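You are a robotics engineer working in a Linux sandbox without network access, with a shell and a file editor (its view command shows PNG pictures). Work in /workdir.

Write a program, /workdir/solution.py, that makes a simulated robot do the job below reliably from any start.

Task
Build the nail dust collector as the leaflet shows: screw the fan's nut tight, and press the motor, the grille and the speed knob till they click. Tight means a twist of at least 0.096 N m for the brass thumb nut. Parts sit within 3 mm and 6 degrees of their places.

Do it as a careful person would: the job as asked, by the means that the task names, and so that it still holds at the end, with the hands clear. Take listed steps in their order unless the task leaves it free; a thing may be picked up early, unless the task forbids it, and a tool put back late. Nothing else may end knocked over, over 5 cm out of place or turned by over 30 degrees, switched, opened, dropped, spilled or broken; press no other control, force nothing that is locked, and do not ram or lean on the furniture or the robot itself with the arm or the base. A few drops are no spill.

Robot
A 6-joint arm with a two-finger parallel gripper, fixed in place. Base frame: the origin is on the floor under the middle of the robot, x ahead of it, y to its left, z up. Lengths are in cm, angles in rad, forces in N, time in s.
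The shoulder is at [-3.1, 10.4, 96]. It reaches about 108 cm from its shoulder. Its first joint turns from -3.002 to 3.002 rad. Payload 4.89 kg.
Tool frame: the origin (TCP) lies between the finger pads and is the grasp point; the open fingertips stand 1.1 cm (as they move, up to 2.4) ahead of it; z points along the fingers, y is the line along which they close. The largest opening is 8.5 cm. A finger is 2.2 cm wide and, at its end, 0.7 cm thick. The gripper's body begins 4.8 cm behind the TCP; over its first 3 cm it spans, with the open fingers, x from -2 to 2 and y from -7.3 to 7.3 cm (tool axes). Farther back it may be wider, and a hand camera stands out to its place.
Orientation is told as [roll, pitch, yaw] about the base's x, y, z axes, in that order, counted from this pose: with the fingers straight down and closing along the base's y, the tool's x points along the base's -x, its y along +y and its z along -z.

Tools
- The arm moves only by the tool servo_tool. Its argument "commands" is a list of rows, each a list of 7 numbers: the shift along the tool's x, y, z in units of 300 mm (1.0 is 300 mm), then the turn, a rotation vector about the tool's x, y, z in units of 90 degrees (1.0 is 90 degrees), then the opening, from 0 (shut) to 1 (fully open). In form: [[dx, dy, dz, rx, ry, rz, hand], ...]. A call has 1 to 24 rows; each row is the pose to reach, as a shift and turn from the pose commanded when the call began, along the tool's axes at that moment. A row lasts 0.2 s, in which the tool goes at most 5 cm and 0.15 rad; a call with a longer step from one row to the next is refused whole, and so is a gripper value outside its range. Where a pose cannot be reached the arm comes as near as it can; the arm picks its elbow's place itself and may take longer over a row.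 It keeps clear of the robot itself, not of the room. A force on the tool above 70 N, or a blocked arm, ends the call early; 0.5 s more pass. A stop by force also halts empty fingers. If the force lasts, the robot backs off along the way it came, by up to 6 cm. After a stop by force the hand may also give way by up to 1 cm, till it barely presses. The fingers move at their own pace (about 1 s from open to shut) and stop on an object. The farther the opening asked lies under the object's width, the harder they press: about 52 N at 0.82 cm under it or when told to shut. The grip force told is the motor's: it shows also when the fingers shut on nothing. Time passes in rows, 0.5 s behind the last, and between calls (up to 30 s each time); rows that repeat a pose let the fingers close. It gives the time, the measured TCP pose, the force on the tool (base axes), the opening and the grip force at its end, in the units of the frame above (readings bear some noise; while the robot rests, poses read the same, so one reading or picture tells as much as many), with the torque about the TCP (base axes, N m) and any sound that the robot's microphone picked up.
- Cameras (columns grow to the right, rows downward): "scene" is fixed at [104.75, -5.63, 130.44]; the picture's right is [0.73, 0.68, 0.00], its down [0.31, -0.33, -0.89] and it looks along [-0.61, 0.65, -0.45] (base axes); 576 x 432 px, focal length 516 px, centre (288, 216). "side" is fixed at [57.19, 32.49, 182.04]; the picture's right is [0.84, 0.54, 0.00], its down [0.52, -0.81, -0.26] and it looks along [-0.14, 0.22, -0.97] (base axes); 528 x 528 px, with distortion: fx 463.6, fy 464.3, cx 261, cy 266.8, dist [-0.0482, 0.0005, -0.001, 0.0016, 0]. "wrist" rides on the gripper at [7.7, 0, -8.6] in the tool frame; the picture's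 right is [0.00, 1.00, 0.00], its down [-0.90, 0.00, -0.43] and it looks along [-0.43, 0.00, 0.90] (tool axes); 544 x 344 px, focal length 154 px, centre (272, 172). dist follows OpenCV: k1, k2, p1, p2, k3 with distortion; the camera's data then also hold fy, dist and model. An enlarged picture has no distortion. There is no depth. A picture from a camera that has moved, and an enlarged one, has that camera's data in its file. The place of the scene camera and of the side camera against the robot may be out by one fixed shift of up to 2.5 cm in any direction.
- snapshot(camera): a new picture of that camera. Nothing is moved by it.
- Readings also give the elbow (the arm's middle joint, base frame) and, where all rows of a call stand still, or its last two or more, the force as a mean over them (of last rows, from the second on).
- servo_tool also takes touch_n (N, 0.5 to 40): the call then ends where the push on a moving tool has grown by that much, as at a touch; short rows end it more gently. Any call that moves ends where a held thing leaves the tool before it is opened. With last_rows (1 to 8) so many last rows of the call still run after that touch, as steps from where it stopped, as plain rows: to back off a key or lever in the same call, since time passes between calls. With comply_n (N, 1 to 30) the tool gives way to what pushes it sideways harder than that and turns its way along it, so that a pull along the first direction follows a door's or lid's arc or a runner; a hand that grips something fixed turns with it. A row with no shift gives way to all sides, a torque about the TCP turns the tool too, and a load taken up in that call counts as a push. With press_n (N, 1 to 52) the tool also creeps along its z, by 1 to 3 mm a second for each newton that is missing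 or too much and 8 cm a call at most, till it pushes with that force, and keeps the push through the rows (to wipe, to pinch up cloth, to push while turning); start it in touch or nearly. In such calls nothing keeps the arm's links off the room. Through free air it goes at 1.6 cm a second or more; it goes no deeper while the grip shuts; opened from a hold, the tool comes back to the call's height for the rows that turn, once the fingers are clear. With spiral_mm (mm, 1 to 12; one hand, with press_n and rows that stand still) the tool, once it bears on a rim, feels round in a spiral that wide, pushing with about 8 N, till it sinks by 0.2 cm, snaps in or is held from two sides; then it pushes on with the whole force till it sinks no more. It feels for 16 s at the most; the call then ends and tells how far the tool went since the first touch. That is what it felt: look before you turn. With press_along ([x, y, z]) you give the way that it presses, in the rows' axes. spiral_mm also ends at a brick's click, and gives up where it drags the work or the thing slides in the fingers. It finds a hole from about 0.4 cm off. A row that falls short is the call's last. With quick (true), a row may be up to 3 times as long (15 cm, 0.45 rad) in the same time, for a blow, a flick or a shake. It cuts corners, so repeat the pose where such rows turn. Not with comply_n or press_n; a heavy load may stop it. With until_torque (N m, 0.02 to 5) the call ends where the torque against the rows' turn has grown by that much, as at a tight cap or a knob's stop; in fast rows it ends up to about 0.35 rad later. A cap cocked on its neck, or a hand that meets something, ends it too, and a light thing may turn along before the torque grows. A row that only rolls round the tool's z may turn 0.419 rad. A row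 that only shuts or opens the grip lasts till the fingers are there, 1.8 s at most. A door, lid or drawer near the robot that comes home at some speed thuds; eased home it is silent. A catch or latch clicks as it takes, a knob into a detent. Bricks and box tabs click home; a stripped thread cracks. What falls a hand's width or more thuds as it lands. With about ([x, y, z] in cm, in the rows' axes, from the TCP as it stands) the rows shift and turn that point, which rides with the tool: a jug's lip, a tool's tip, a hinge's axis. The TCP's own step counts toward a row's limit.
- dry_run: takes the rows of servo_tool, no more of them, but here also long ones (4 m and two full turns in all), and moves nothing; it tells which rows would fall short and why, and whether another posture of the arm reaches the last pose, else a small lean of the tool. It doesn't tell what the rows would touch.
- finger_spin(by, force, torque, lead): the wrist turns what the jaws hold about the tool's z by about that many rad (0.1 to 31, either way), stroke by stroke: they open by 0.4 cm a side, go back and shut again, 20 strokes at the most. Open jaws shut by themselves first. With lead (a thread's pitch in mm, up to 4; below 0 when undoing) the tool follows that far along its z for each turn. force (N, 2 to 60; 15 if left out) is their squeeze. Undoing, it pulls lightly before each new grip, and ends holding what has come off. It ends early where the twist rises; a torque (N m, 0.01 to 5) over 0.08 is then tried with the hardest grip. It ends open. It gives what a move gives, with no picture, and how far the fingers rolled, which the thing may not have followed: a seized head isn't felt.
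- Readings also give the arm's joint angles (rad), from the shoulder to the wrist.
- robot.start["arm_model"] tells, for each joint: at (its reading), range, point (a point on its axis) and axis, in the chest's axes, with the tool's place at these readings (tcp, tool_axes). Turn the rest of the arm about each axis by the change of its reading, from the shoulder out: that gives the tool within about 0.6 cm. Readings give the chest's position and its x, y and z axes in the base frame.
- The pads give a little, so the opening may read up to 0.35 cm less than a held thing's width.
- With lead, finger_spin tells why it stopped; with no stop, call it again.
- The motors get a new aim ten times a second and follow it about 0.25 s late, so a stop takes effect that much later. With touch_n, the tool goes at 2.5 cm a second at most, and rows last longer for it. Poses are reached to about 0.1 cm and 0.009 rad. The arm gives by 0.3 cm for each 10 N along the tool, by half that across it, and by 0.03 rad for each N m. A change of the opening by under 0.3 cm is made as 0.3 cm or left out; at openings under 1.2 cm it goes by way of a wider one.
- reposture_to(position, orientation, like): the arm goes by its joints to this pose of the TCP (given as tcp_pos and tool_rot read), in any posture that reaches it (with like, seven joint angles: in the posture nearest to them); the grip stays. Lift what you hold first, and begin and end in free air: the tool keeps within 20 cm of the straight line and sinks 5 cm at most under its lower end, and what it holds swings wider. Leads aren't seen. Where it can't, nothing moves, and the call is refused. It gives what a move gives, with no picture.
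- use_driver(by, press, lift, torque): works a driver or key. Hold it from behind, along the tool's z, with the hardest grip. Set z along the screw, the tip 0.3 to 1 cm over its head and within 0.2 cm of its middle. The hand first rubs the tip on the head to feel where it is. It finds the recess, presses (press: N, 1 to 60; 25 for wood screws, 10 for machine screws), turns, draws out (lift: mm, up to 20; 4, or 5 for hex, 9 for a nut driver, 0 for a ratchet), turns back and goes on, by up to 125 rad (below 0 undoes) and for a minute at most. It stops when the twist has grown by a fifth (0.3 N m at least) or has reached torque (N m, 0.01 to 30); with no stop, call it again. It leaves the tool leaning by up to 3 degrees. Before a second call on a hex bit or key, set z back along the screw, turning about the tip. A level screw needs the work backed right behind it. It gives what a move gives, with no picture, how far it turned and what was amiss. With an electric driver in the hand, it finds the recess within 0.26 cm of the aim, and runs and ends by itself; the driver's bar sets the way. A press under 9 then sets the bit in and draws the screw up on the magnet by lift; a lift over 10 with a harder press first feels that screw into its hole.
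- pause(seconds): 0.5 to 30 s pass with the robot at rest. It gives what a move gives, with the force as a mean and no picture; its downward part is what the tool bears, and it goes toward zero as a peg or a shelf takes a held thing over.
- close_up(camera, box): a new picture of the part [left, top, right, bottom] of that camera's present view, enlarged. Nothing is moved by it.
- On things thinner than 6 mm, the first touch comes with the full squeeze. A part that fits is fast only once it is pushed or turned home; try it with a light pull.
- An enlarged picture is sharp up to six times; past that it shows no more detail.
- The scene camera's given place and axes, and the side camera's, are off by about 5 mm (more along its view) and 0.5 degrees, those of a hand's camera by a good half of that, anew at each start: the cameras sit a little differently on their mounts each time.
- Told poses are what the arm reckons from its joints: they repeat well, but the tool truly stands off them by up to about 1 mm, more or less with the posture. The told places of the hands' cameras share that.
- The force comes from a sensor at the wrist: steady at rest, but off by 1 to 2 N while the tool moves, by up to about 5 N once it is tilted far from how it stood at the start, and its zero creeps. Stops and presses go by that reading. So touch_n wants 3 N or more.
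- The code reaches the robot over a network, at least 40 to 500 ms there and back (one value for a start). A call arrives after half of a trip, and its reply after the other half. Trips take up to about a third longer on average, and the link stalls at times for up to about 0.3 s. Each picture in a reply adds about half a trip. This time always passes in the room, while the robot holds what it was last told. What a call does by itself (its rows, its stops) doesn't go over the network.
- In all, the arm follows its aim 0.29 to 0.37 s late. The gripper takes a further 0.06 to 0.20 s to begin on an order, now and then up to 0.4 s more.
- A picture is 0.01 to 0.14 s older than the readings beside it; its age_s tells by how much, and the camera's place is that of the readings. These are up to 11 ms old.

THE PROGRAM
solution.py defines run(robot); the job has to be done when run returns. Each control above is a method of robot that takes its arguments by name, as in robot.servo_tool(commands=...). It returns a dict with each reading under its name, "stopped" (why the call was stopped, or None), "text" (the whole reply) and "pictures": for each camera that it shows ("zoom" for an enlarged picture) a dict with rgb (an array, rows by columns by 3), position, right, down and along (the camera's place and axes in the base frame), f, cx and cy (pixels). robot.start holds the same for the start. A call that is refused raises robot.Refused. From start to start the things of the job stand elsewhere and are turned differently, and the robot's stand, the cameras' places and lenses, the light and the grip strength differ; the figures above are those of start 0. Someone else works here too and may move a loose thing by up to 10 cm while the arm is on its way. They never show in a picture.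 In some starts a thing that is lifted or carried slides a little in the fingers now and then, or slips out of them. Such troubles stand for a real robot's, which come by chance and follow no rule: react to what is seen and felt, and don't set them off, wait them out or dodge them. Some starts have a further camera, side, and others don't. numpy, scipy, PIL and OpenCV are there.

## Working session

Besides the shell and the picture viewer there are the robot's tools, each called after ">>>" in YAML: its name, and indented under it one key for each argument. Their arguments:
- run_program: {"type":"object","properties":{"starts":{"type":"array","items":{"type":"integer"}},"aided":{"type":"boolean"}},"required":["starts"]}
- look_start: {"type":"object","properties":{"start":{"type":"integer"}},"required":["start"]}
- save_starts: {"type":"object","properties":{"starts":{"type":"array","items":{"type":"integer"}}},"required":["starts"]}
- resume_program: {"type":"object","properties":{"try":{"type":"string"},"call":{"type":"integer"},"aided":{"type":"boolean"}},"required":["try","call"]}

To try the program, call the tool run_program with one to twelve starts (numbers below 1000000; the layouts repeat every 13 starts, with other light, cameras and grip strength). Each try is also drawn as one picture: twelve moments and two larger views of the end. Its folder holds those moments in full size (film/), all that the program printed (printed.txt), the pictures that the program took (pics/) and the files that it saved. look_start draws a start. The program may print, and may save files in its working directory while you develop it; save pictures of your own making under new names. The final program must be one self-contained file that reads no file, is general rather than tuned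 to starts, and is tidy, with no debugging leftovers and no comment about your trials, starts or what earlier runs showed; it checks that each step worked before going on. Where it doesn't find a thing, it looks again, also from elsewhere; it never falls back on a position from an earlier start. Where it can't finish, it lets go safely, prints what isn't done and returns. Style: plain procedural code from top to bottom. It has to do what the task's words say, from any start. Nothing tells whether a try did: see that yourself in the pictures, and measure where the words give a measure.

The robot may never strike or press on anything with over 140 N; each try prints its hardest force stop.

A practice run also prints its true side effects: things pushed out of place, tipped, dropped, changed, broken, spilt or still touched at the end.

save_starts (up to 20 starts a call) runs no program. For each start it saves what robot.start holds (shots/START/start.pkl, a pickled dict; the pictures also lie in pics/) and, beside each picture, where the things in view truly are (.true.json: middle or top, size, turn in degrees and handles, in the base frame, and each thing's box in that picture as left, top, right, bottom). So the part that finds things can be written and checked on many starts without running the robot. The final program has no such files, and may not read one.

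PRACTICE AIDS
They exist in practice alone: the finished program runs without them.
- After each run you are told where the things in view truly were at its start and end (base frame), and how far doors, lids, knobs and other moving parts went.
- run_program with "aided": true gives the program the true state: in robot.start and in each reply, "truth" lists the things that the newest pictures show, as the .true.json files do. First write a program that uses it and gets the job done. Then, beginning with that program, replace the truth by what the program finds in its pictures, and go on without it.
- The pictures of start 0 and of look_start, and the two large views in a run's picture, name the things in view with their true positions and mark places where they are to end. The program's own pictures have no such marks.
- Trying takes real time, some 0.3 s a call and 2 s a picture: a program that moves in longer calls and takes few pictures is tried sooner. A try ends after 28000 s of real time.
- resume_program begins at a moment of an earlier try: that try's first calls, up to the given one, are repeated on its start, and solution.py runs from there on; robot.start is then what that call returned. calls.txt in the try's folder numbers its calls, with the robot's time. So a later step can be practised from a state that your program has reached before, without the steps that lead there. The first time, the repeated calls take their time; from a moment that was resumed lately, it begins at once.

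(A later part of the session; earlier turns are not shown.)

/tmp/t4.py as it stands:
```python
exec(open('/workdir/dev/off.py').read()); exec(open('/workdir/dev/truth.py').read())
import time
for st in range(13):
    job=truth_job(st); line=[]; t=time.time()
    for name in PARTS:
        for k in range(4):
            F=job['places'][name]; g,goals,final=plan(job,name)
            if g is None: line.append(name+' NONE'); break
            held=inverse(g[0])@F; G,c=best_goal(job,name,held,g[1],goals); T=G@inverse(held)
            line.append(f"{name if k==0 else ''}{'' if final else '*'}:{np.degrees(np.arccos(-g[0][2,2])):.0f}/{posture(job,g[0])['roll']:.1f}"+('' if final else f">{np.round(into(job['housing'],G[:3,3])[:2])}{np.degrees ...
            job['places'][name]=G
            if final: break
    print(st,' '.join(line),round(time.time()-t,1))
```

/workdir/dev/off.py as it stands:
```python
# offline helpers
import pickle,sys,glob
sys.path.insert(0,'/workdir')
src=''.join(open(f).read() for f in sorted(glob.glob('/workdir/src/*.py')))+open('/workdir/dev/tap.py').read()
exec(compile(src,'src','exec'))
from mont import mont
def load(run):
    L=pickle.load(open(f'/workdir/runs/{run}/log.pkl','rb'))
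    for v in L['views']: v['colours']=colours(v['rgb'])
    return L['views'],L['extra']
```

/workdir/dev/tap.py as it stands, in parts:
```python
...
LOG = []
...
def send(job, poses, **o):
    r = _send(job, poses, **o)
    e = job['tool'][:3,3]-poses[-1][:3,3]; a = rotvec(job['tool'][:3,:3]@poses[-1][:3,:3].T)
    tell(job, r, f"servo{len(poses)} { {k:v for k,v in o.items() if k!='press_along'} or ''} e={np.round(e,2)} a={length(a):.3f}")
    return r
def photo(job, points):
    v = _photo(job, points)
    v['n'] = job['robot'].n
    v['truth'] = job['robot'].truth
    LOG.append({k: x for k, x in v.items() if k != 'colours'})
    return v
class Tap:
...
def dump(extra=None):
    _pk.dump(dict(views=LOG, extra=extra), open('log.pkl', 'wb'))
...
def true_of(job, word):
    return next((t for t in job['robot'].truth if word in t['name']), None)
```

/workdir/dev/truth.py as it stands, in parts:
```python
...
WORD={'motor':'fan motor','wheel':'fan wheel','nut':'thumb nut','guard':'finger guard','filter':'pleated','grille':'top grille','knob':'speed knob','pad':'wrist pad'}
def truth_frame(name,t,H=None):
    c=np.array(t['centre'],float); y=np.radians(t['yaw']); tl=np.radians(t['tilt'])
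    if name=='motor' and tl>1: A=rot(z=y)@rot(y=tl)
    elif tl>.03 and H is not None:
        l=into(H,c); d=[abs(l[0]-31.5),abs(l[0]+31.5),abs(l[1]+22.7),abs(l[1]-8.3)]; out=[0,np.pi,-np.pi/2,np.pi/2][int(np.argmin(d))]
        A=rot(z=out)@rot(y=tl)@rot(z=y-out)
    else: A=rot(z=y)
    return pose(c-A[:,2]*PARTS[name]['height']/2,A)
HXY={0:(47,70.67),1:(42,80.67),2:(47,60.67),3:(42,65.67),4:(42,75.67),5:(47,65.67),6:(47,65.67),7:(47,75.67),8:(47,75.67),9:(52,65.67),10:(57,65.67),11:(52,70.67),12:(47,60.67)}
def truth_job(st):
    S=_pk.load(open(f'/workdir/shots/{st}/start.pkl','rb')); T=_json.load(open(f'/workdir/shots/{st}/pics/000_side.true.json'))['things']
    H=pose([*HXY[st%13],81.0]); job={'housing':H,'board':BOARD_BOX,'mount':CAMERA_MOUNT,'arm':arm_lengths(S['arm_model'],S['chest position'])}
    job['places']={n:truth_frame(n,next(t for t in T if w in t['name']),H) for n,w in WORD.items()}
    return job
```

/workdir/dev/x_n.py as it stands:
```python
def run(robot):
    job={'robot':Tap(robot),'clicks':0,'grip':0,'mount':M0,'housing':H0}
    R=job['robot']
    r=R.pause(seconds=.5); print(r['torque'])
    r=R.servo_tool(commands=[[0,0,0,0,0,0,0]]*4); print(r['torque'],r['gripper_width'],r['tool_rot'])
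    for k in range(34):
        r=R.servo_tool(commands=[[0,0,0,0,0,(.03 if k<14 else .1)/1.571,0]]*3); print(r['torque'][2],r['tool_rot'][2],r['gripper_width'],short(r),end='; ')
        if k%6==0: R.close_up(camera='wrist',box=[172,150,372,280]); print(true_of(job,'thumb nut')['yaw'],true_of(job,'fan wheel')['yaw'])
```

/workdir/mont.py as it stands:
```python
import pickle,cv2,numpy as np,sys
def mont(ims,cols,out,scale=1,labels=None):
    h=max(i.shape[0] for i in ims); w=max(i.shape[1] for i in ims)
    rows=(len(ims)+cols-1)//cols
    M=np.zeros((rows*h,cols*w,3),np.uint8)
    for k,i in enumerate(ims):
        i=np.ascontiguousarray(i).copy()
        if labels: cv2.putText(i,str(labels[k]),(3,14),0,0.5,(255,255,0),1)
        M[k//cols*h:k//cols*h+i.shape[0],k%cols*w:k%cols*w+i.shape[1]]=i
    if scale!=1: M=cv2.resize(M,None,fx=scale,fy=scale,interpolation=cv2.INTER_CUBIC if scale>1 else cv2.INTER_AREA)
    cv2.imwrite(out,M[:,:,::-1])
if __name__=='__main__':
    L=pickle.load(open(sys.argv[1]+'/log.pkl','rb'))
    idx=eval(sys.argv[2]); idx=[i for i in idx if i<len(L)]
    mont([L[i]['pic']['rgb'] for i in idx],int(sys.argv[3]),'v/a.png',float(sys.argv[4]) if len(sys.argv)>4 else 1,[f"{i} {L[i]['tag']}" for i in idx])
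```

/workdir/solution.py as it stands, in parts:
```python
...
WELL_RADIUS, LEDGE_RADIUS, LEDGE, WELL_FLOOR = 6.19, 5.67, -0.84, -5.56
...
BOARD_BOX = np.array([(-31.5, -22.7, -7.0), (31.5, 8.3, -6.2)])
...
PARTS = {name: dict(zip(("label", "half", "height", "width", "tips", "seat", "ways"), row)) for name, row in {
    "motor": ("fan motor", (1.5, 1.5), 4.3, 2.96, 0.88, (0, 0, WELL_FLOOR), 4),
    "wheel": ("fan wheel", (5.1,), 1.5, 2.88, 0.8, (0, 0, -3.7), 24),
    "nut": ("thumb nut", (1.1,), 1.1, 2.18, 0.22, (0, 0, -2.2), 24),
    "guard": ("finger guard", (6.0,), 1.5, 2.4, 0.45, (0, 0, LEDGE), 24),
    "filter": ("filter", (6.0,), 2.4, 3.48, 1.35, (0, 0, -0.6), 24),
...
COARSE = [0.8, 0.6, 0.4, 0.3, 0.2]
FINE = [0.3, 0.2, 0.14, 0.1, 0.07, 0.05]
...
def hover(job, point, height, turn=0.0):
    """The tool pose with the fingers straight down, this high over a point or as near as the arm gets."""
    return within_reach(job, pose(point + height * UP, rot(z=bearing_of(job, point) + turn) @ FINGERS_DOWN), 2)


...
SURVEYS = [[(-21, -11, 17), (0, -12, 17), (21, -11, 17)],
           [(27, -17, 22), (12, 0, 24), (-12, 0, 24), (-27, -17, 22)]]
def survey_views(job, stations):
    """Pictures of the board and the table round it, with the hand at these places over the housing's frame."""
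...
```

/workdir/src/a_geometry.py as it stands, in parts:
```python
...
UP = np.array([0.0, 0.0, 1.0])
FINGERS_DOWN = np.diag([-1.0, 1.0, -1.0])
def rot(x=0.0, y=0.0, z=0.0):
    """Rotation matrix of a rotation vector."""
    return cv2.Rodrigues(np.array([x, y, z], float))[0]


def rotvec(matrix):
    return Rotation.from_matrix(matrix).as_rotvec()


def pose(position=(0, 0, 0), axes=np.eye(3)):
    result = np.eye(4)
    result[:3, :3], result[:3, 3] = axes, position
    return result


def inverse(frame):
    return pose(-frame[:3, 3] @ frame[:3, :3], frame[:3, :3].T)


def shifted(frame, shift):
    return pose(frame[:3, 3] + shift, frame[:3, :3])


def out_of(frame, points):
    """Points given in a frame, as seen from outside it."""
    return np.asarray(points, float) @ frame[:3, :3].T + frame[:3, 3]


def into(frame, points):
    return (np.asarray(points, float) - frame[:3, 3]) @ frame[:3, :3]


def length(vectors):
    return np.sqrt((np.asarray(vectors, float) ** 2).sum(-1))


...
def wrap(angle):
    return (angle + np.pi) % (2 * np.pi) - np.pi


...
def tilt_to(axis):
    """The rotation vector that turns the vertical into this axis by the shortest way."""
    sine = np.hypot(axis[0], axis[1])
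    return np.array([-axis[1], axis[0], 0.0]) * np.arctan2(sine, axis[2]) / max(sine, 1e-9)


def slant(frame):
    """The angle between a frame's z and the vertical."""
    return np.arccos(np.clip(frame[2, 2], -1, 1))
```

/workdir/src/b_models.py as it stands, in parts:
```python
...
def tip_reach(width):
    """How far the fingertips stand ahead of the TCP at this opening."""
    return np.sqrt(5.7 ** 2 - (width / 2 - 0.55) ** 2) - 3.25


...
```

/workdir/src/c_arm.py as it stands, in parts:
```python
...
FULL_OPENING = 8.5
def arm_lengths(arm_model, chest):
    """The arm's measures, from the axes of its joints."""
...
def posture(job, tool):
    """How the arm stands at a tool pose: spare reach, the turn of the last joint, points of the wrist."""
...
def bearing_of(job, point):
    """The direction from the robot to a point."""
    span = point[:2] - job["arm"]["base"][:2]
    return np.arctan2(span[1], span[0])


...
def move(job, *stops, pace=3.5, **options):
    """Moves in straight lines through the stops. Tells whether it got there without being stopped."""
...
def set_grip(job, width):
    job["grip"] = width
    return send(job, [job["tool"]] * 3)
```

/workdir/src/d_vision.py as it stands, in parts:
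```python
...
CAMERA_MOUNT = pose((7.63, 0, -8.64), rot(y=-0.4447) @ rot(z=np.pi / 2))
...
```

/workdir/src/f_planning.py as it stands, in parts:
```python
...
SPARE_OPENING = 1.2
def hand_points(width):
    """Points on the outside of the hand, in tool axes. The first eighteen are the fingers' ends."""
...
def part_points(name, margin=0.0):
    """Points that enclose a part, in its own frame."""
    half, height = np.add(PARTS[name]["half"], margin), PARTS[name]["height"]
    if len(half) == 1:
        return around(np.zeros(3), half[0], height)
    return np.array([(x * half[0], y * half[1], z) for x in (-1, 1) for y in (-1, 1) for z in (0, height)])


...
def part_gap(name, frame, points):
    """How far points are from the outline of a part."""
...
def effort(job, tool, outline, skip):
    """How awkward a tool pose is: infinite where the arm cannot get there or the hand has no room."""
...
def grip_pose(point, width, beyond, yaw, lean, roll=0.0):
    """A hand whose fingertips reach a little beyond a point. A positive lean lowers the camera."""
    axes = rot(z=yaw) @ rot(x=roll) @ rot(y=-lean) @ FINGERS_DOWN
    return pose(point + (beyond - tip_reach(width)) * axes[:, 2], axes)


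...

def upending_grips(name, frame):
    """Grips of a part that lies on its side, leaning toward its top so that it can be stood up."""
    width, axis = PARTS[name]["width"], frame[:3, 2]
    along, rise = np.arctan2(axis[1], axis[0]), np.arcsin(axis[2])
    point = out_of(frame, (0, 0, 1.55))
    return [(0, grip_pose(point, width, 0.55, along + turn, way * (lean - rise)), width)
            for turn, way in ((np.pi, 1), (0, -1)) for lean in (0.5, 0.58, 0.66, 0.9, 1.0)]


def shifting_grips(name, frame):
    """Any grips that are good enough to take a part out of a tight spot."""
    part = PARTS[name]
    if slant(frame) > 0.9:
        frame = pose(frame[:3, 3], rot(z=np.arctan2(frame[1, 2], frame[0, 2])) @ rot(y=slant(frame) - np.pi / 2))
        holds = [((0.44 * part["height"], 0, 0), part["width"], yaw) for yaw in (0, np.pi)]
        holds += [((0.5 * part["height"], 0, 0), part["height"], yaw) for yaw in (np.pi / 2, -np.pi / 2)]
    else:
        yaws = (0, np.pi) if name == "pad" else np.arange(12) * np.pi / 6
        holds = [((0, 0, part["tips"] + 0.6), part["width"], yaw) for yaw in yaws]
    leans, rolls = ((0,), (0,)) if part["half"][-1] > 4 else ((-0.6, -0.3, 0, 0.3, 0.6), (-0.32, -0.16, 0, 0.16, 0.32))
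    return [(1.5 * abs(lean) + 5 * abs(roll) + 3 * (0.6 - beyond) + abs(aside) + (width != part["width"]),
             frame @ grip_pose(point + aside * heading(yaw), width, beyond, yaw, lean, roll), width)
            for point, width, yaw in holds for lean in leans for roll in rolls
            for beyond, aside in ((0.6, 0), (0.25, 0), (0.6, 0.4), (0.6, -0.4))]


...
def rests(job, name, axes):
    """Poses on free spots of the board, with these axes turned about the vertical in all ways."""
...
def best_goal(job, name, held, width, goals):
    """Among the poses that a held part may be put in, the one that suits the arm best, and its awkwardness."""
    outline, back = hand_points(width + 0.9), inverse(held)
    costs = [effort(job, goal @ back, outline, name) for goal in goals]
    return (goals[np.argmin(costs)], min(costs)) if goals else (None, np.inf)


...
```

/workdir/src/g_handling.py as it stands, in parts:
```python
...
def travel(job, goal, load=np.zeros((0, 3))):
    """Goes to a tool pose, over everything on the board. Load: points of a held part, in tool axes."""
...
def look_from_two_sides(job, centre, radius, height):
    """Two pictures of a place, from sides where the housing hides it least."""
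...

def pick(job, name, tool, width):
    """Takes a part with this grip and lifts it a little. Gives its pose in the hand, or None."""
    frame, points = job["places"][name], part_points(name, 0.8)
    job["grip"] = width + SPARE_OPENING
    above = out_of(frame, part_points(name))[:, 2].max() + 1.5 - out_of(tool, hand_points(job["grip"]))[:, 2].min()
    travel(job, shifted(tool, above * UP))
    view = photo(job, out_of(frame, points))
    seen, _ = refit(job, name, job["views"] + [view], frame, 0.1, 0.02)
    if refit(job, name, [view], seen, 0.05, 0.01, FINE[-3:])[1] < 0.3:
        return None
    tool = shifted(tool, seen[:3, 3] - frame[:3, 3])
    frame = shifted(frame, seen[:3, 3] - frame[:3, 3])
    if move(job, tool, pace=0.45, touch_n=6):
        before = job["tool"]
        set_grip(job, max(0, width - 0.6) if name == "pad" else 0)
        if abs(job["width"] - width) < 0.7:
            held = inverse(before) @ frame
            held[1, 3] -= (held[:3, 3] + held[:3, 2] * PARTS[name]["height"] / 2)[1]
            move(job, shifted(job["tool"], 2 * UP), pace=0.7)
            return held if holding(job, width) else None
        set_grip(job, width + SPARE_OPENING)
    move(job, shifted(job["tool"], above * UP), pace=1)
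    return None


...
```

```bash
cd /workdir && cat > /tmp/t10.py <<'EOF'
exec(open('/workdir/dev/off.py').read()); exec(open('/workdir/dev/truth.py').read())
D=[]
for st in (14,15,16,17,18,19,20,22,23,24,25):
    V,E=load(f'012_start{st}'); job={'mount':E['mount'],'housing':E['H'],'board':BOARD_BOX,'well floor':WELL_FLOOR}
    job['places']={n:truth_frame(n,E['T'][n],E['H']) for n in PARTS}
    W=[v for v in V if v.get('phase')=='survey']; M=[colour_map(job,v) for v in W]
    spots=GRID.reshape(-1,2); pts=out_of(E['H'],np.c_[spots,ground_level(job,spots)+.9]); mask=np.ones(len(spots))
    for o,f in job['places'].items():
        if o!='motor': mask[part_gap(o,f,pts)<.5]*=.3
    D.append((st,M,mask,into(E['H'],E['T']['motor']['centre'])[:2]))
def ev(f,tag):
    out=[]
    for st,M,mask,c in D:
        m=f(M)*mask; near=length(spots-c)<4.5; 
        fs=spots[np.where(near,-1,m).argmax()]
        out.append(f"{m[length(spots-c)<2].max():.2f}/{m[~near].max():.2f}({fs[0]:.0f},{fs[1]:.0f})")
    print(tag,' '.join(out))
G=lambda M,a,b:likeness(M,*GROUND_COLOUR,[(a,b,1)])
ev(lambda M:likeness(M,*LOOKS['motor'])*(.1+G(M,2.5,3.5)),'now')
ev(lambda M:likeness(M,*LOOKS['motor'])*(G(M,2.8,3.8))**2,'sq')
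ev(lambda M:likeness(M,(-.15,-.25,.03),(.25,.13,.08),[(0,1.5,1),(2.8,3.8,-1)])*(G(M,2.8,3.8)),'dk')
ev(lambda M:likeness(M,(-.12,-.25,.03),(.35,.13,.08),[(0,1.5,1),(2.8,3.8,-1)])*np.maximum(G(M,2.8,3.8)-G(M,0,1.5),0),'gd')
ev(lambda M:likeness(M,(-.12,-.25,.03),(.35,.13,.08),[(0,1.5,1),(2.8,3.8,-1)])*np.maximum(likeness(M,(0,.3,.03),(.2,.1,.06),[(0,2,1)]),0)**.5*10*G(M,2.8,3.8),'cu')
EOF
python3 /tmp/t10.py
```

```text
now 0.27/0.16(14,-10) 0.33/0.22(10,-21) 0.23/0.21(11,13) 0.18/0.23(15,-15) 0.27/0.22(17,-14) 0.29/0.22(4,-21) 0.37/0.19(16,-7) 0.19/0.21(16,13) 0.48/0.28(27,12) 0.27/0.16(16,-6) 0.29/0.29(-16,13)
sq 0.22/0.12(14,-10) 0.30/0.18(10,-21) 0.15/0.14(16,-8) 0.13/0.20(15,-15) 0.21/0.20(17,-14) 0.25/0.18(4,-21) 0.28/0.14(16,-7) 0.11/0.16(-1,-18) 0.29/0.19(16,-16) 0.18/0.11(16,-6) 0.19/0.21(9,-17)
dk 0.23/0.15(14,-10) 0.30/0.21(11,-21) 0.21/0.18(16,-8) 0.14/0.23(15,-15) 0.25/0.21(17,-14) 0.25/0.20(5,-20) 0.32/0.18(16,-7) 0.19/0.18(2,-19) 0.38/0.20(16,-16) 0.23/0.14(16,-6) 0.25/0.25(9,-17)
gd 0.19/0.08(-8,-10) 0.26/0.09(10,-20) 0.17/0.09(-8,-11) 0.15/0.10(14,-14) 0.22/0.10(16,-13) 0.22/0.10(4,-20) 0.27/0.08(15,-8) 0.11/0.09(16,14) 0.35/0.15(27,12) 0.16/0.09(-9,-10) 0.19/0.14(-16,13)
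cu 0.66/0.11(14,-10) 0.86/0.19(11,-21) 0.49/0.14(21,12) 0.35/0.17(15,-15) 0.73/0.16(18,-13) 0.55/0.17(4,-21) 0.64/0.17(16,-7) 0.37/0.15(-1,-18) 0.35/0.19(16,-16) 0.59/0.16(16,-6) 0.58/0.17(9,-17)
```

```bash
cd /workdir && grep -h -i -A12 "spin" runs/008_start0/printed.txt | cut -c1-420 | head -30; grep -n "spin" dev/x_m.py dev/x_n.py | cut -c1-250; cat runs/011_start0/printed.txt | cut -c1-200 | head -70
```

```text
housing [46.924 70.707 80.809] 0.9390879362617823
motor loose q0.75 at [  4.352 -25.474  -7.044] slant 0.005 truth (array([  4.417, -25.5  ,  -4.712]), 0, array([-7. , -2.7]))
  picked True w 3.0 call 19
   in hand [ 0.089  0.031 -0.158] [ 0.003 -0.    -0.008]
  [23] t=50 servo6 {'touch_n': 4} e=[-0.05 -0.01  0.77] a=0.004 p=[46.99 70.72 78.61] F=[-0.3 -0.2 -0.4] w=3.0 gf=51.8 stopped in row 5: the force on the tool changed by as much as was asked; the comm
  touch at [-0.038  0.004 -5.293]
  [26] t=56 servo5 {'press_n': 52, 'press_along': [0.008999878500492074, -0.0049997766689033225, 0.9999470008056615]} e=[-0.01  0.   -0.14] a=0.005 p=[46.98 70.73 78.42] F=[ -9.46 -12.46  47.29] w=3.0
  click True [-0.029  0.016 -5.484]
motor seated q0.62 at [-0.017  0.021 -5.597] slant 0.011 truth (array([ 0.076, -0.007, -3.209]), 0, array([-5.6, -1.3]))
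wheel loose q0.55 at [-29.689 -17.203  -6.021] slant 0.011 truth (array([-29.697, -17.053,  -5.312]), 0, array([-6.2, -4.7]))
  picked True w 2.77 call 42
   in hand [ 0.139  0.025 -0.208] [-0.004 -0.003 -0.   ]
  [46] t=94 servo14 {'touch_n': 4} e=[-0.06 -0.08  3.09] a=0.003 p=[47.   70.74 82.69] F=[-0.4 -1.  -0.2] w=2.77 gf=52.0 stopped in row 3: the force on the tool changed by as much as was asked; the co
  touch at [-0.062 -0.071 -1.115]
  pressed [-0.078 -0.076 -1.914]
wheel seated q0.57 at [-0.053  0.019 -3.419] slant 0.016 truth (array([ 0.076,  0.093, -2.709]), 0, array([-3.7, -2.2]))
nut loose q0.78 at [ 10.764 -17.677  -6.194] slant 0.010 truth (array([ 10.804, -17.689,  -5.511]), 0, array([-6.2, -5.1]))
  picked False w 3.46 call 59
nut loose q0.00 at [ 10.82  -17.485  -6.214] slant 0.021 truth (array([ 12.593, -10.286,  -5.51 ]), 0, array([-6.2, -5.1]))
  picked False w 3.38 call 65
nut loose q0.00 at [ 10.839 -17.529  -6.221] slant 0.006 truth (array([ 12.593, -10.286,  -5.51 ]), 0, array([-6.2, -5.1]))
  picked False w 3.46 call 71
nut loose q0.00 at [ 10.866 -17.493  -6.209] slant 0.005 truth (array([ 12.593, -10.286,  -5.51 ]), 0, array([-6.2, -5.1]))
  picked False w 3.34 call 77
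nut loose q0.00 at [ 10.937 -17.421  -6.212] slant 0.005 truth (array([ 12.593, -10.286,  -5.51 ]), 0, array([-6.2, -5.1]))
  picked False w 3.38 call 83
nut seated q0.01 at [ 10.867 -17.39   -6.236] slant 0.010 truth (array([ 12.593, -10.286,  -5.51 ]), 0, array([-6.2, -5.1]))
  spin [ 0.006 -0.067 -0.012] fingers rolled: 0.0 | strokes: 0 | stopped: the jaws are shut, and hold nothing
  spin [ 0.006 -0.067 -0.012] fingers rolled: 0.0 | strokes: 0 | stopped: the jaws are shut, and hold nothing
  spin [ 0.006 -0.067 -0.012] fingers rolled: 0.0 | strokes: 0 | stopped: the jaws are shut, and hold nothing
nut tight q0.17 at [-0.544 -0.055 -2.107] slant 0.343 truth (array([ 12.593, -10.286,  -5.51 ]), 0, array([-6.2, -5.1]))
guard loose q0.75 at [26.891  3.651 -6.347] slant 0.011 truth (array([26.871,  3.536, -5.307]), 0, array([-6.2, -4.7]))
  picked True w 2.39 call 106
   in hand [ 0.045  0.033 -0.161] [ 0.006 -0.011 -0.003]
  [110] t=224 servo7 {'touch_n': 4} e=[ 0.04 -0.    0.53] a=0.003 p=[46.47 70.12 83.01] F=[ 0.2 -0.8 -0.6] w=2.39 gf=51.9 stopped in row 7: the force on the tool changed by as much as was asked; the c
  touch at [ 0.043  0.004 -0.808]
  pressed [ 0.054  0.01  -0.855]
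guard seated q0.54 at [-0.12  -0.074 -0.013] slant 0.044 truth (array([ 0.176, -0.007, -0.009]), 0, array([-0.9,  0.6]))
filter loose q0.75 at [-20.906   2.25   -6.111] slant 0.006 truth (array([-20.827,   2.261,  -4.809]), 0, array([-6.2, -3.8]))
  picked True w 3.34 call 126
   in hand [0.014 0.02  0.008] [ 0.007  0.007 -0.   ]
  [130] t=263 servo10 {'touch_n': 4} e=[-0.05 -0.02  0.6 ] a=0.002 p=[46.86 70.61 84.01] F=[-0.1  0.   1.2] w=3.34 gf=52.1 stopped in row 10: the force on the tool changed by as much as was asked; the
  touch at [-0.048 -0.026 -0.504]
  pressed [-0.04  -0.024 -0.524]
filter seated q0.78 at [ 0.009 -0.033 -0.585] slant 0.003 truth (array([ 0.076, -0.007,  0.791]), 0, array([-0.6,  1.8]))
grille loose q0.92 at [ 24.661 -18.837  -6.334] slant 0.006 truth (array([ 24.706, -18.867,  -4.91 ]), 0, array([-6.2, -4. ]))
  picked True w 4.22 call 146
   in hand [ 0.026  0.034 -0.073] [0.009 0.008 0.   ]
  [150] t=302 servo9 {'touch_n': 4} e=[ 0.03 -0.    0.64] a=0.001 p=[47.02 70.68 84.43] F=[-0.7  0.5  0.5] w=4.22 gf=50.2 stopped in row 9: the force on the tool changed by as much as was asked; the c
  touch at [ 0.029 -0.001  0.136]
  [152] t=306 servo5 {'press_n': 36, 'press_along': [0.013999542671148514, -0.004999489176737621, 0.9998895028516755]} e=[-0.05  0.   -0.23] a=0.003 p=[46.98 70.76 84.16] F=[-4.77 -3.53 31.27] w=4.22 
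  click True [ 0.014  0.074 -0.125]
grille seated q0.88 at [ 0.052  0.025 -0.131] slant 0.003 truth (array([ 0.176, -0.007,  1.291]), 0, array([0. , 2.2]))
knob loose q0.83 at [13.353 -4.043 -6.236] slant 0.023 truth (array([13.383, -4.085, -5.109]), 0, array([-6.2, -4.3]))
  picked True w 2.05 call 168
   in hand [-0.017  0.023  0.007] [ 0.014 -0.002  0.002]
  [172] t=344 servo8 {'touch_n': 4} e=[ 0.01 -0.02  0.61] a=0.003 p=[55.29 75.45 84.06] F=[-0.7 -0.3  0.9] w=2.05 gf=51.7 stopped in row 8: the force on the tool changed by as much as was asked; the c
  touch at [8.299 5.028 0.115]
  [173] t=346 servo5 {'press_n': 20, 'press_along': [-0.12467473338522768, -0.020834619588484815, 0.9919788956837365]} e=[-0.02  0.03 -0.13] a=0.005 p=[55.27 75.48 83.93] F=[-2.6  -2.68 14.62] w=2.05 
  click True [ 8.275  5.06  -0.016]
knob seated q0.89 at [ 8.289  5.063 -0.092] slant 0.012 truth (array([8.368, 5.006, 1.192]), 0, array([0. , 1.9]))
pad loose q0.67 at [ -9.988 -19.702  -6.402] slant 0.043 truth (array([ -9.993, -19.622,  -4.811]), 0, array([-6.2, -3.7]))
  picked True w 3.46 call 189
   in hand [ 0.036  0.019 -0.053] [ 0.002 -0.01   0.001]
  [193] t=385 servo8 {'touch_n': 4} e=[0.02 0.04 0.73] a=0.004 p=[46.99 61.39 83.5 ] F=[-0.3 -1.3 -0.1] w=3.46 gf=30.2 stopped in row 7: the force on the tool changed by as much as was asked; the comm
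  touch at [ 0.021 -9.294 -0.568]
  pressed [ 0.054 -9.274 -0.698]
pad seated q0.76 at [ 0.018 -9.198 -0.993] slant 0.071 truth (array([ 0.191, -9.307,  0.69 ]), 0, array([-0.7,  1.8]))
```

```bash
cd /workdir && cat > /tmp/t11.py <<'EOF'
exec(open('/workdir/dev/off.py').read()); exec(open('/workdir/dev/truth.py').read())
for st in (14,15,16,17,18,19,20,22,23,24,25):
    E=pickle.load(open(f'runs/012_start{st}/log.pkl','rb'))['extra']
    d=inverse(CAMERA_MOUNT)@E['mount']
    print(st,E['H'][:3,3]-[*HXY[st%13],81],E['mount'][:3,3]-CAMERA_MOUNT[:3,3],rotvec(d[:3,:3]))
EOF
python3 /tmp/t11.py; ls runs/008_start0 runs/009_start0; grep -n -i "roll" runs/008_start0/printed.txt runs/009_start0/printed.txt runs/010_start0/printed.txt | cut -c1-500 | head
```

```text
14 [-0.008  0.076 -0.005] [-0.138 -0.004 -0.497] [ 0.01  -0.001 -0.003]
15 [ 0.085  0.012 -0.009] [-0.173 -0.084  0.189] [ 0.009 -0.002  0.004]
16 [0.105 0.025 0.031] [-0.    -0.15  -0.594] [ 0.01  -0.002  0.003]
17 [0.021 0.043 0.015] [-0.255 -0.105  0.109] [0.008 0.    0.004]
18 [-0.004  0.004 -0.012] [-0.382  0.159  0.113] [ 0.003 -0.    -0.003]
19 [ 0.01  -0.    -0.011] [ 0.111 -0.266 -0.403] [ 0.007 -0.006  0.002]
20 [0.089 0.039 0.014] [ 0.14  -0.038 -0.537] [ 0.007 -0.006 -0.003]
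22 [0.07  0.013 0.102] [ 0.104 -0.254 -0.024] [ 0.008 -0.006  0.001]
23 [-0.013  0.01  -0.028] [ 0.351  0.087 -0.014] [0.009 0.002 0.001]
24 [ 0.024  0.008 -0.066] [-0.365  0.017  0.072] [ 0.002 -0.004 -0.003]
25 [ 0.123  0.045 -0.064] [-0.267  0.092 -0.12 ] [ 0.006 -0.    -0.003]
runs/008_start0:
calls.txt
film
film.png
log.pkl
pics
printed.txt
solution.py

runs/009_start0:
calls.txt
film
film.png
pics
printed.txt
solution.py
runs/009_start0/printed.txt:2:time: 233.5 | tcp_pos: [47.02, 70.81, 81.86] | tool_rot: [0.005, -0.019, 0.869] | ft_force: [-0.3, -1.0, -0.4] | mean force: [-0.34, -0.75, -0.49] | torque: [0.15, -0.03, 0.0] | gripper_width: 3.31 | grasp_force: 0.1 | joint angles: [0.88, 0.935, 0.0, 1.038, 1.993, 1.566, 0.01] | elbow: [27.29, 26.81, 121.21] | chest position: [-0.01, 0.0, 96.0] | chest axes: [[1.0, 0.0, 0.0], [0.0, 1.0, 0.0], [0.0, 0.0, 1.0]] | fingers rolled: 12.601 | strokes: 6
runs/009_start0/printed.txt:3:{'stopped': None, 'time': 233.5, 'tcp_pos': [47.02, 70.81, 81.86], 'tool_rot': [0.005, -0.019, 0.869], 'ft_force': [-0.3, -1.0, -0.4], 'mean force': [-0.34, -0.75, -0.49], 'torque': [0.15, -0.03, 0.0], 'gripper_width': 3.31, 'grasp_force': 0.1, 'joint angles': [0.88, 0.935, 0.0, 1.038, 1.993, 1.566, 0.01], 'elbow': [27.29, 26.81, 121.21], 'chest position': [-0.01, 0.0, 96.0], 'chest axes': [[1.0, 0.0, 0.0], [0.0, 1.0, 0.0], [0.0, 0.0, 1.0]], 'fingers rolled': 12.601
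runs/009_start0/printed.txt:6:time: 287.8 | tcp_pos: [46.98, 70.8, 81.56] | tool_rot: [0.002, -0.017, 0.831] | ft_force: [0.3, -0.6, -0.8] | mean force: [0.42, -0.57, -0.46] | torque: [0.1, 0.03, 0.01] | gripper_width: 3.19 | grasp_force: 0.0 | joint angles: [0.881, 0.939, 0.0, 1.038, 1.993, 1.569, 0.051] | elbow: [27.3, 26.91, 121.1] | chest position: [-0.01, 0.0, 96.0] | chest axes: [[1.0, 0.0, 0.0], [0.0, 1.0, 0.0], [0.0, 0.0, 1.0]] | fingers rolled: 12.601 | strokes: 6
runs/009_start0/printed.txt:10:time: 347.1 | tcp_pos: [46.99, 70.8, 81.44] | tool_rot: [0.005, -0.03, 0.921] | ft_force: [0.2, -0.3, -0.4] | mean force: [0.24, -0.29, -0.65] | torque: [0.07, 0.04, 0.02] | gripper_width: 3.23 | grasp_force: 0.0 | joint angles: [0.88, 0.932, 0.0, 1.058, 2.021, 1.564, -0.044] | elbow: [27.19, 26.71, 121.28] | chest position: [-0.01, 0.0, 96.0] | chest axes: [[1.0, 0.0, 0.0], [0.0, 1.0, 0.0], [0.0, 0.0, 1.0]] | fingers rolled: 12.078 | strokes: 7 | stopped: the twis
```

```bash
cd /workdir && python3 - <<'EOF'
s=open('src/e_finding.py').read()
s=s.replace('''GROUND_COLOUR = ((0.04, 0, 0), (0.25, 0.12, 0.06))
''','''GROUND = ((0.04, 0, 0), (0.25, 0.12, 0.06))
COPPER = ((0, 0.3, 0.03), (0.2, 0.1, 0.06))
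''')
s=s.replace('''likeness(maps, *GROUND_COLOUR, [(size + 1, size + 2, 1)]))
''','''likeness(maps, *GROUND, [(size + 1, size + 2, 1)]))
    if name == "motor":
        merit *= 8 * np.sqrt(np.abs(likeness(maps, *COPPER, [(0, 2, 1)])))
''')
s+='''

def survey(job, stations):
    """Looks over the board and notes where each loose part lies. Gives each one's possible poses, best first."""
    views = survey_views(job, stations)
    maps, candidates = [colour_map(job, view) for view in views], {}
    for name in LOOKS:
        if name not in job["fitted"]:
            found = [(*recognise(job, name, views, spot), merit) for spot, merit in likely_spots(job, maps, name)]
            found = sorted((item for item in found if item[1] > 0.3), key=lambda item: -item[1] - item[2])
            candidates[name] = [item[0] for item in found]
            if found:
                job["places"][name] = found[0][0]
    return candidates
'''
open('src/e_finding.py','w').write(s)

s=open('src/f_planning.py').read()
a=s.index('def upending_grips'); b=s.index('def shifting_grips')
s=s[:a]+'''def lying_frame(frame):
    """A frame whose x runs along the axis of a lying part, and whose y is level."""
    return pose(frame[:3, 3], rot(z=np.arctan2(frame[1, 2], frame[0, 2])) @ rot(y=slant(frame) - np.pi / 2))


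def upending_grips(name, frame):
    """Grips of a part that lies on its side, leaning toward its top so that it can be stood up."""
    part, frame, grips = PARTS[name], lying_frame(frame), []
    for yaw, way in ((np.pi, 1), (0, -1)):
        for lean in (0.5, 0.58, 0.66, 0.9, 1.0):
            point = np.array([part["tips"] + 1.1 * np.cos(lean), 0, 0.45 - part["half"][0] + 1.1 * np.sin(lean)])
            grips.append((0, frame @ grip_pose(point, part["width"], 0, yaw, way * lean), part["width"]))
    return grips


'''+s[b:]
s=s.replace('''        frame = pose(frame[:3, 3], rot(z=np.arctan2(frame[1, 2], frame[0, 2])) @ rot(y=slant(frame) - np.pi / 2))
        holds = [((0.44''','''        frame = lying_frame(frame)
        holds = [((0.44''')
s=s.rstrip('\n')+'\n'
open('src/f_planning.py','w').write(s)

s=open('src/g_handling.py').read()
a=s.index('def pick')
s=s[:a]+'''def look_closely(job, name, guess):
    """Measures a part that is thought to have about this pose, and notes it. Tells whether it is there."""
    part = PARTS[name]
    outline = out_of(guess, part_points(name))
    foot = np.array([*out_of(guess, 0.4 * part["height"] * UP)[:2], outline[:, 2].min()])
    job["views"] = look_from_two_sides(job, foot, max(part["half"][0], part["height"] / 2) + 2, np.ptp(outline[:, 2]))
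    frame, quality = max(refit(job, name, job["views"], guess, 0.3, 0.1, COARSE[2:] + FINE),
                         recognise(job, name, job["views"], into(job["housing"], foot)[:2]),
                         key=lambda result: result[1])
    if slant(frame) < 0.04:
        frame = pose(frame[:3, 3], rot(*-tilt_to(frame[:3, 2])) @ frame[:3, :3])
    if quality > 0.5:
        job["places"][name] = frame
    return quality > 0.5


def locate(job, name):
    """Measures a part where it was last seen. If it is not there, looks for it from more and more places."""
    if name in job["places"] and look_closely(job, name, job["places"][name]):
        return True
    job["places"].pop(name, None)
    return any(look_closely(job, name, guess) for stations in SURVEYS for guess in survey(job, stations)[name])


def pick(job, name, tool, width):
    """Takes a part with this grip and lifts it a little. Gives its pose in the hand, or None."""
    frame, points = job["places"][name], part_points(name, 0.8)
    job["grip"] = width + SPARE_OPENING
    above = out_of(frame, part_points(name))[:, 2].max() + 1.5 - out_of(tool, hand_points(job["grip"]))[:, 2].min()
    travel(job, shifted(tool, above * UP))
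    view = photo(job, out_of(frame, points))
    seen, _ = refit(job, name, job["views"] + [view], frame, 0.1, 0.02)
    if refit(job, name, [view], seen, 0.05, 0.01, FINE[-3:])[1] < 0.3:
        return None
    tool = shifted(tool, seen[:3, 3] - frame[:3, 3])
    frame = shifted(frame, seen[:3, 3] - frame[:3, 3])
    if not move(job, tool, pace=0.45, touch_n=6) and job["tool"][2, 3] < tool[2, 3] + 0.3:
        tool = shifted(job["tool"], 0.25 * UP)
        move(job, tool)
    if length(job["tool"][:3, 3] - tool[:3, 3]) < 0.3:
        held = inverse(job["tool"]) @ frame
        held[1, 3] -= (held[:3, 3] + held[:3, 2] * PARTS[name]["height"] / 2)[1]
        set_grip(job, max(0, width - 0.6) if name == "pad" else 0)
        job["held width"] = job["width"]
        if width - 0.5 < job["width"] < width + 1.0:
            move(job, shifted(job["tool"], 2 * UP), pace=0.7)
            return held if holding(job) else None
        set_grip(job, width + SPARE_OPENING)
    move(job, shifted(job["tool"], above * UP), pace=1)
    return None


def holding(job):
    return abs(job["width"] - job["held width"]) < 0.45


def pose_in_hand(job, name, held):
    """Measures how a part sits in the fingers, in case it has shifted. None if it is not there."""
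    view = photo(job, out_of(job["tool"] @ held, part_points(name, 1.0)))
    frame, quality = refit(job, name, [view], view["tool"] @ held, 0.25, 0.05, [0.5, 0.4] + FINE)
    return inverse(view["tool"]) @ frame if quality > 0.3 else None


def let_go(job):
    """Opens the fingers a little and draws them off upward."""
    set_grip(job, job["held width"] + 0.9)
    move(job, shifted(job["tool"], 3 * UP), pace=1)


def press(job, force, **options):
    """Pushes straight down with this force."""
    down = [float(value) for value in -UP @ job["tool"][:3, :3]]
    return send(job, [job["tool"]] * 5, press_n=force, press_along=down, **options)


def press_till_click(job):
    clicks = job["clicks"]
    for force in (20, 36, 52):
        press(job, force)
        if job["clicks"] > clicks:
            break
    press(job, 1)
    return job["clicks"] > clicks


def lower_onto(job, name, held, goals, entry):
    """Takes a held part to the best of the goals and lowers it there from this height until it touches.
    Gives its pose in the hand then, or None if it got lost on the way."""
    goal = best_goal(job, name, held, job["width"], goals)[0]
    if not travel(job, shifted(goal @ inverse(held), (entry + 0.8) * UP), out_of(held, part_points(name))):
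        return None
    held = pose_in_hand(job, name, held) if holding(job) else None
    if held is None:
        return None
    turn = rotvec(goal[:3, :3] @ (job["tool"] @ held)[:3, :3].T)
    if PARTS[name]["ways"] > 4:
        goal = pose(goal[:3, 3], rot(z=-turn[2]) @ goal[:3, :3])
    tool = goal @ inverse(held)
    move(job, shifted(tool, (entry + 0.35) * UP), pace=0.5)
    move(job, shifted(tool, -0.5 * UP), pace=0.25, touch_n=4)
    return held
'''
open('src/g_handling.py','w').write(s)

open('src/h_job.py','w').write('''

# ---------------------------------------------------------------- the job

SNAP_FITS = ("motor", "grille", "knob")
THREAD_TIP, THREAD_PITCH_MM, NUT_TORQUE = -1.34, 1.25, 0.2
TRIES = 8


def off_seat(job, name, frame):
    """How far a part is from its seat: sideways, in height and in angle."""
    local, ways = inverse(job["housing"]) @ frame, PARTS[name]["ways"]
    off = local[:3, 3] - PARTS[name]["seat"]
    yaw = wrap(ways * np.arctan2(local[1, 0], local[0, 0])) / ways if ways <= 4 else 0
    return length(off[:2]), off[2], np.hypot(slant(local), yaw)


def on_seat(job, name, frame, above=0.2):
    sideways, height, angle = off_seat(job, name, frame)
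    return sideways < 0.25 and -0.3 < height < above and angle < 0.09


def start_thread(job, nut):
    """Gives the held nut its first turn about the shaft, under a light push."""
    axis, room = pose(nut[:3, 3]), 2.6 - posture(job, job["tool"])["roll"]
    turns = np.arange(0.13, min(room, 3.0), 0.13)
    send(job, [axis @ pose(axes=rot(z=-turn)) @ inverse(axis) @ job["tool"] for turn in turns], press_n=3)


def tighten(job):
    """Runs the nut down the thread, until a fresh grip meets the full twist at once. Tells whether it did."""
    part = PARTS["nut"]
    centre = out_of(job["housing"], part["seat"])
    centre[2] = job["places"]["nut"][2, 3]
    for _ in range(7):
        tool = grip_pose(centre + 0.3 * UP, part["width"], 0, bearing_of(job, centre), 0)
        job["grip"] = part["width"] + 1.0
        if length(job["tool"][:3, 3] - tool[:3, 3]) > 1:
            travel(job, shifted(tool, 2 * UP))
        move(job, shifted(tool, 0.4 * UP), tool, pace=0.4, touch_n=6)
        reply = record(job, job["robot"].finger_spin(by=12.5, lead=THREAD_PITCH_MM, torque=NUT_TORQUE))
        turned, twisted = reply["fingers rolled"], "twist" in reply["text"]
        centre[2] -= turned / (2 * np.pi) * THREAD_PITCH_MM / 10
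        if turned < 1.5:
            break
    move(job, shifted(job["tool"], 3 * UP), pace=1)
    job["places"]["nut"] = pose(centre)
    return twisted and turned < 1.5


def press_from_above(job, name):
    """Presses a part that sits on its seat home with the shut fingers."""
    top = out_of(job["places"][name], PARTS[name]["height"] * UP)
    job["grip"] = 0
    tools = [grip_pose(top, 0, 0, yaw, lean) for yaw in np.arange(12) * np.pi / 6 for lean in (0, 0.15, -0.15)]
    tool = min(tools, key=lambda tool: effort(job, tool, hand_points(0), name) + 5 * slant(tool @ pose(axes=FINGERS_DOWN)))
    travel(job, shifted(tool, UP))
    move(job, shifted(tool, -0.5 * UP), pace=0.25, touch_n=4)
    clicked = press_till_click(job)
    move(job, shifted(job["tool"], 3 * UP), pace=1)
    return clicked


def seat_held_part(job, name, held, goals):
    """Lowers a held part into its seat, feeling for the way in where it is blocked, and presses it home.
    Gives its pose in the hand, or None if it got lost."""
    slack = THREAD_TIP - PARTS["nut"]["seat"][2] + 0.08 if name == "nut" else 0.35
    for _ in range(3):
        held = lower_onto(job, name, held, goals, PARTS[name]["entry"])
        if held is None:
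            return None
        if name == "nut":
            start_thread(job, job["tool"] @ held)
            return held
        for options in ({}, {"spiral_mm": 3}):
            press(job, 7, **options)
            if off_seat(job, name, job["tool"] @ held)[1] < slack:
                if name in SNAP_FITS:
                    press_till_click(job)
                return held
    return lower_onto(job, name, held, rests(job, name, np.eye(3)), 1.0)


def install(job, name):
    """Fits one part and checks that it sits right. Tells whether it does."""
    clicks, tight = job["clicks"], False
    for _ in range(TRIES):
        if not locate(job, name):
            return False
        frame = job["places"][name]
        if name == "nut" and not tight and on_seat(job, name, frame, 1.1):
            tight = tighten(job)
        elif name in SNAP_FITS and job["clicks"] == clicks and on_seat(job, name, frame, 0.45):
            press_from_above(job, name)
        elif on_seat(job, name, frame):
            return True
        else:
            tight = False
            grip, goals, final = plan(job, name)
            held = None if grip is None else pick(job, name, *grip)
            if held is not None:
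                held = seat_held_part(job, name, held, goals) if final else lower_onto(job, name, held, goals, 1.0)
            if held is not None:
                job["places"][name] = job["tool"] @ held
                let_go(job)
    return False


def run(robot):
    job = {"robot": robot, "arm": arm_lengths(robot.start["arm_model"], robot.start["chest position"]),
           "mount": CAMERA_MOUNT, "board": BOARD_BOX, "well floor": WELL_FLOOR,
           "grip": FULL_OPENING, "clicks": 0, "places": {}, "fitted": []}
    record(job, robot.start)
    if find_housing(job):
        for name, part in PARTS.items():
            if not install(job, name):
                break
            job["fitted"].append(name)
        job["grip"] = FULL_OPENING
        travel(job, hover(job, out_of(job["housing"], (0, -14, 0)), 22))
    left = [part["label"] for name, part in PARTS.items() if name not in job["fitted"]]
    print("Not done: " + ", ".join(left) + "." if left else "The dust collector is built.")
''')
EOF
cat > dev/x_d.py <<'EOF'

VERBOSE=False
def short(reply):
    skip = ('time','tcp_pos','tool_rot','ft_force','torque','gripper_width','grasp_force','joint','elbow','chest','mean force')
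    t=' | '.join(l for l in reply['text'].splitlines() if not l.startswith(skip))
    if 'changed by as much as was asked' in t and 'heard' not in t: return 'touch'
    return t[:260]
def tell(job, reply, what):
    job['truth'] = reply.get('truth', job.get('truth'))
    s=short(reply)
    if s and s!='touch': print(f"    [{job['robot'].n}] {what} F={np.round(job['force'],1)} w={job['width']} {s}")
_refit,_recognise,_look,_pick,_pih,_lower,_press,_plan,_survey,_run,_fh,_record=refit,recognise,look_closely,pick,pose_in_hand,lower_onto,press,plan,survey,run,find_housing,record
def mark(views,name,F,q,phase):
    for v in views:
        for l in LOG:
            if l['n']==v['n']: l.update(name=name,F=F,q=q,tag=f"{name} {phase} q{q:.2f}",phase=phase)
def loc(job,F): return np.round(into(job['housing'],F[:3,3]),2)
def refit(job,name,views,frame,*a):
    F,q=_refit(job,name,views,frame,*a); job['last']=(F,q,views)
    if job.get('phase') in('pre','hand'): mark(views[-1:],name,F,q,job['phase'])
    return F,q
def look_closely(job,name,guess):
    job['phase']='look'; ok=_look(job,name,guess); F=job['places'][name] if ok else guess
    q=_refit(job,name,job['views'],F,.02,.005,FINE[-2:])[1]; mark(job['views'],name,F,q,'look')
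    for l in LOG[-2:]: l['guess']=guess
    t=job['robot'].truth and true_of(job,WORD[name])
    print(f"[{job['robot'].n}] {name} look {ok} q{q:.2f} at {loc(job,F)} slant {slant(F):.2f}",('err',np.round(out_of(F,PARTS[name]['height']/2*UP)-t['centre'],2),t['tilt']) if t else '')
    return ok
def plan(job,name):
    g,goals,final=_plan(job,name)
    print('  plan',None if g is None else f"lean {np.degrees(np.arccos(-g[0][2,2])):.0f} roll {posture(job,g[0])['roll']:.1f} w {g[1]}",'final' if final else 'REST')
    return g,goals,final
def pick(job,name,*a):
    job['phase']='pre'; h=_pick(job,name,*a); print(f"  [{job['robot'].n}] pick {'ok' if h is not None else 'FAILED'} preq {job['last'][1]:.2f} w {job['width']}"); return h
def pose_in_hand(job,name,held):
    job['phase']='hand'; h=_pih(job,name,held); LOG[-1]['held']=held
    print(f"  [{job['robot'].n}] hand q{job['last'][1]:.2f}",'LOST' if h is None else f"{np.round(h[:3,3]-held[:3,3],2)} {np.round(rotvec(h[:3,:3]@held[:3,:3].T),3)}"); return h
def lower_onto(job,name,held,*a):
    h=_lower(job,name,held,*a); job['h']=h
    print(f"  [{job['robot'].n}] touch",'LOST' if h is None else f"{loc(job,job['tool']@h)} F {np.round(job['force'],1)}"); return h
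def press(job,force,**o):
    r=_press(job,force,**o)
    if force>1 and job.get('h') is not None: print(f"  [{job['robot'].n}] press {force} {o or ''} {loc(job,job['tool']@job['h'])} F {np.round(job['force'],1)}")
    return r
def survey(job,st):
    job['phase']='survey'; n=len(LOG); c=_survey(job,st)
    for l in LOG[n:]: l['phase']='survey'
    print(f"[{job['robot'].n}] survey",{k:len(v) for k,v in c.items() if len(v)!=1}); return c
def record(job,reply):
    r=_record(job,reply)
    if 'fingers rolled' in reply: print(f"  [{job['robot'].n}] spin tips {loc(job,job['tool'])-[0,0,tip_reach(2.2)]} {short(reply)}")
    return r
JOB=[]
def find_housing(job):
    JOB.append(job); ok=_fh(job); print('housing',ok and job['housing'][:3,3]); return ok
def run(robot):
    import io,contextlib,traceback
    buf=io.StringIO()
    try:
        with contextlib.redirect_stdout(buf): _run(Tap(robot))
    except Exception: buf.write(traceback.format_exc())
    open('dev.txt','w').write(buf.getvalue())
    job=JOB[-1]; dump(dict(H=job.get('housing'),mount=job['mount'],arm=job['arm'],places=job['places'])); JOB.clear(); LOG.clear()
    print(buf.getvalue().splitlines()[-1],job['robot'].n)
EOF
cat > b.sh <<'EOF'
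#!/bin/bash
cd /workdir; ./build.sh dev/tap.py dev/truth.py dev/x_d.py
EOF
chmod +x b.sh; ./b.sh; python3 /tmp/t4.py; python3 - <<'EOF'
exec(open('/workdir/dev/off.py').read()); exec(open('/workdir/dev/truth.py').read())
job=truth_job(0)
for y in (0,.5,1): print(y,posture(job,pose([47,70,83],rot(z=y)@FINGERS_DOWN))['roll'])
EOF
```

```text
0 motor:0/-0.9 wheel:0/0.1 nut:0/-0.6 guard:28/-0.2 filter:0/0.0 grille:0/-0.1 knob:7/0.7 pad:0/0.2 0.4
1 motor*:34/0.5>[  8. -20.]57/0.7 :0/-0.0 wheel:0/-0.1 nut:0/-0.8 guard:34/-0.3 filter:0/-0.1 grille:7/-0.0 knob:14/1.2 pad:0/0.9 0.4
2 motor*:1/0.1>[-18.   1.]0/-2.1 *:29/1.2>[  2. -20.]61/0.2 :0/-0.2 wheel:9/0.0 nut:0/-1.2 guard:0/-0.0 filter:0/0.0 grille:7/0.2 knob:0/0.0 pad:0/1.3 0.7
3 motor*:34/1.7>[-18.  -7.]34/-0.6 *:29/1.2>[-18. -16.]61/-0.2 :0/0.7 wheel:0/-0.0 nut:0/-1.0 guard:0/-0.1 filter:0/-0.1 grille:0/0.0 knob:0/0.7 pad:0/0.7 0.6
4 motor*:33/0.1>[-26.  -9.]34/2.5 *:29/-1.0>[-26. -12.]61/-0.4 :0/-0.1 wheel:0/-0.0 nut:0/-0.1 guard:28/0.0 filter:0/-0.0 grille:6/0.0 knob:7/-1.1 pad:0/0.8 0.6
5 motor*:33/0.2>[-18. -13.]34/2.2 *:29/-1.4>[-20. -16.]61/-0.2 :0/0.1 wheel:9/-0.0 nut:0/0.1 guard:7/-0.1 filter:7/-0.2 grille:6/0.0 knob:0/0.3 pad:0/1.1 0.7
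6 motor*:30/-1.4>[-18. -14.]61/-0.2 :0/0.1 wheel:0/-0.1 nut:39/-1.2 guard:7/-0.1 filter:0/0.0 grille:0/0.1 knob:0/-0.1 pad:0/0.3 0.5
7 motor*:13/0.0>[-18.  -9.]0/-0.0 *:33/-0.0>[-28. -10.]57/0.6 :0/0.1 wheel:0/0.1 nut:0/0.5 guard:28/-0.1 filter:0/-0.1 grille:3/0.0 knob:14/0.8 pad:34/0.7 0.6
8 motor*:1/-0.4>[-26.  -9.]0/-2.0 *:29/1.3>[-20. -20.]61/-0.2 :0/0.2 wheel:0/0.1 nut:28/-0.8 guard:28/-0.1 filter:0/-0.1 grille:7/0.1 knob:14/-0.3 pad:0/0.8 0.6
9 motor*:18/1.0>[ 16. -13.]17/2.0 *:38/-1.2>[-28.  -6.]52/0.3 :0/-0.2 wheel:0/0.0 nut:0/0.1 guard:41/-0.3 filter:0/0.1 grille:0/-0.0 knob:0/-0.6 pad:0/1.5 0.7
10 motor:0/-0.4 wheel:0/0.0 nut:0/0.2 guard:28/-0.2 filter:0/-0.1 grille:7/-0.1 knob:7/0.5 pad*:18/0.5>[-20. -15.]18/0.7 :0/0.8 0.6
11 motor*:16/0.1>[-16. -13.]17/-0.1 *:33/-0.2>[  6. -18.]57/0.6 :0/-0.7 wheel:0/-0.1 nut:37/-1.0 guard:28/-0.1 filter:0/-0.0 grille:0/-0.0 knob:7/0.7 pad:0/0.0 0.6
12 motor*:1/-0.0>[ 16. -15.]0/2.0 *:33/-1.3>[-16. -10.]57/-0.6 :0/0.6 wheel:0/0.1 nut:0/0.3 guard:14/-0.0 filter:0/-0.1 grille:6/0.1 knob:0/-0.8 pad:0/0.6 0.7
0 0.8749143663508393
0.5 0.3749143663508393
1 -0.12508563364916062
```

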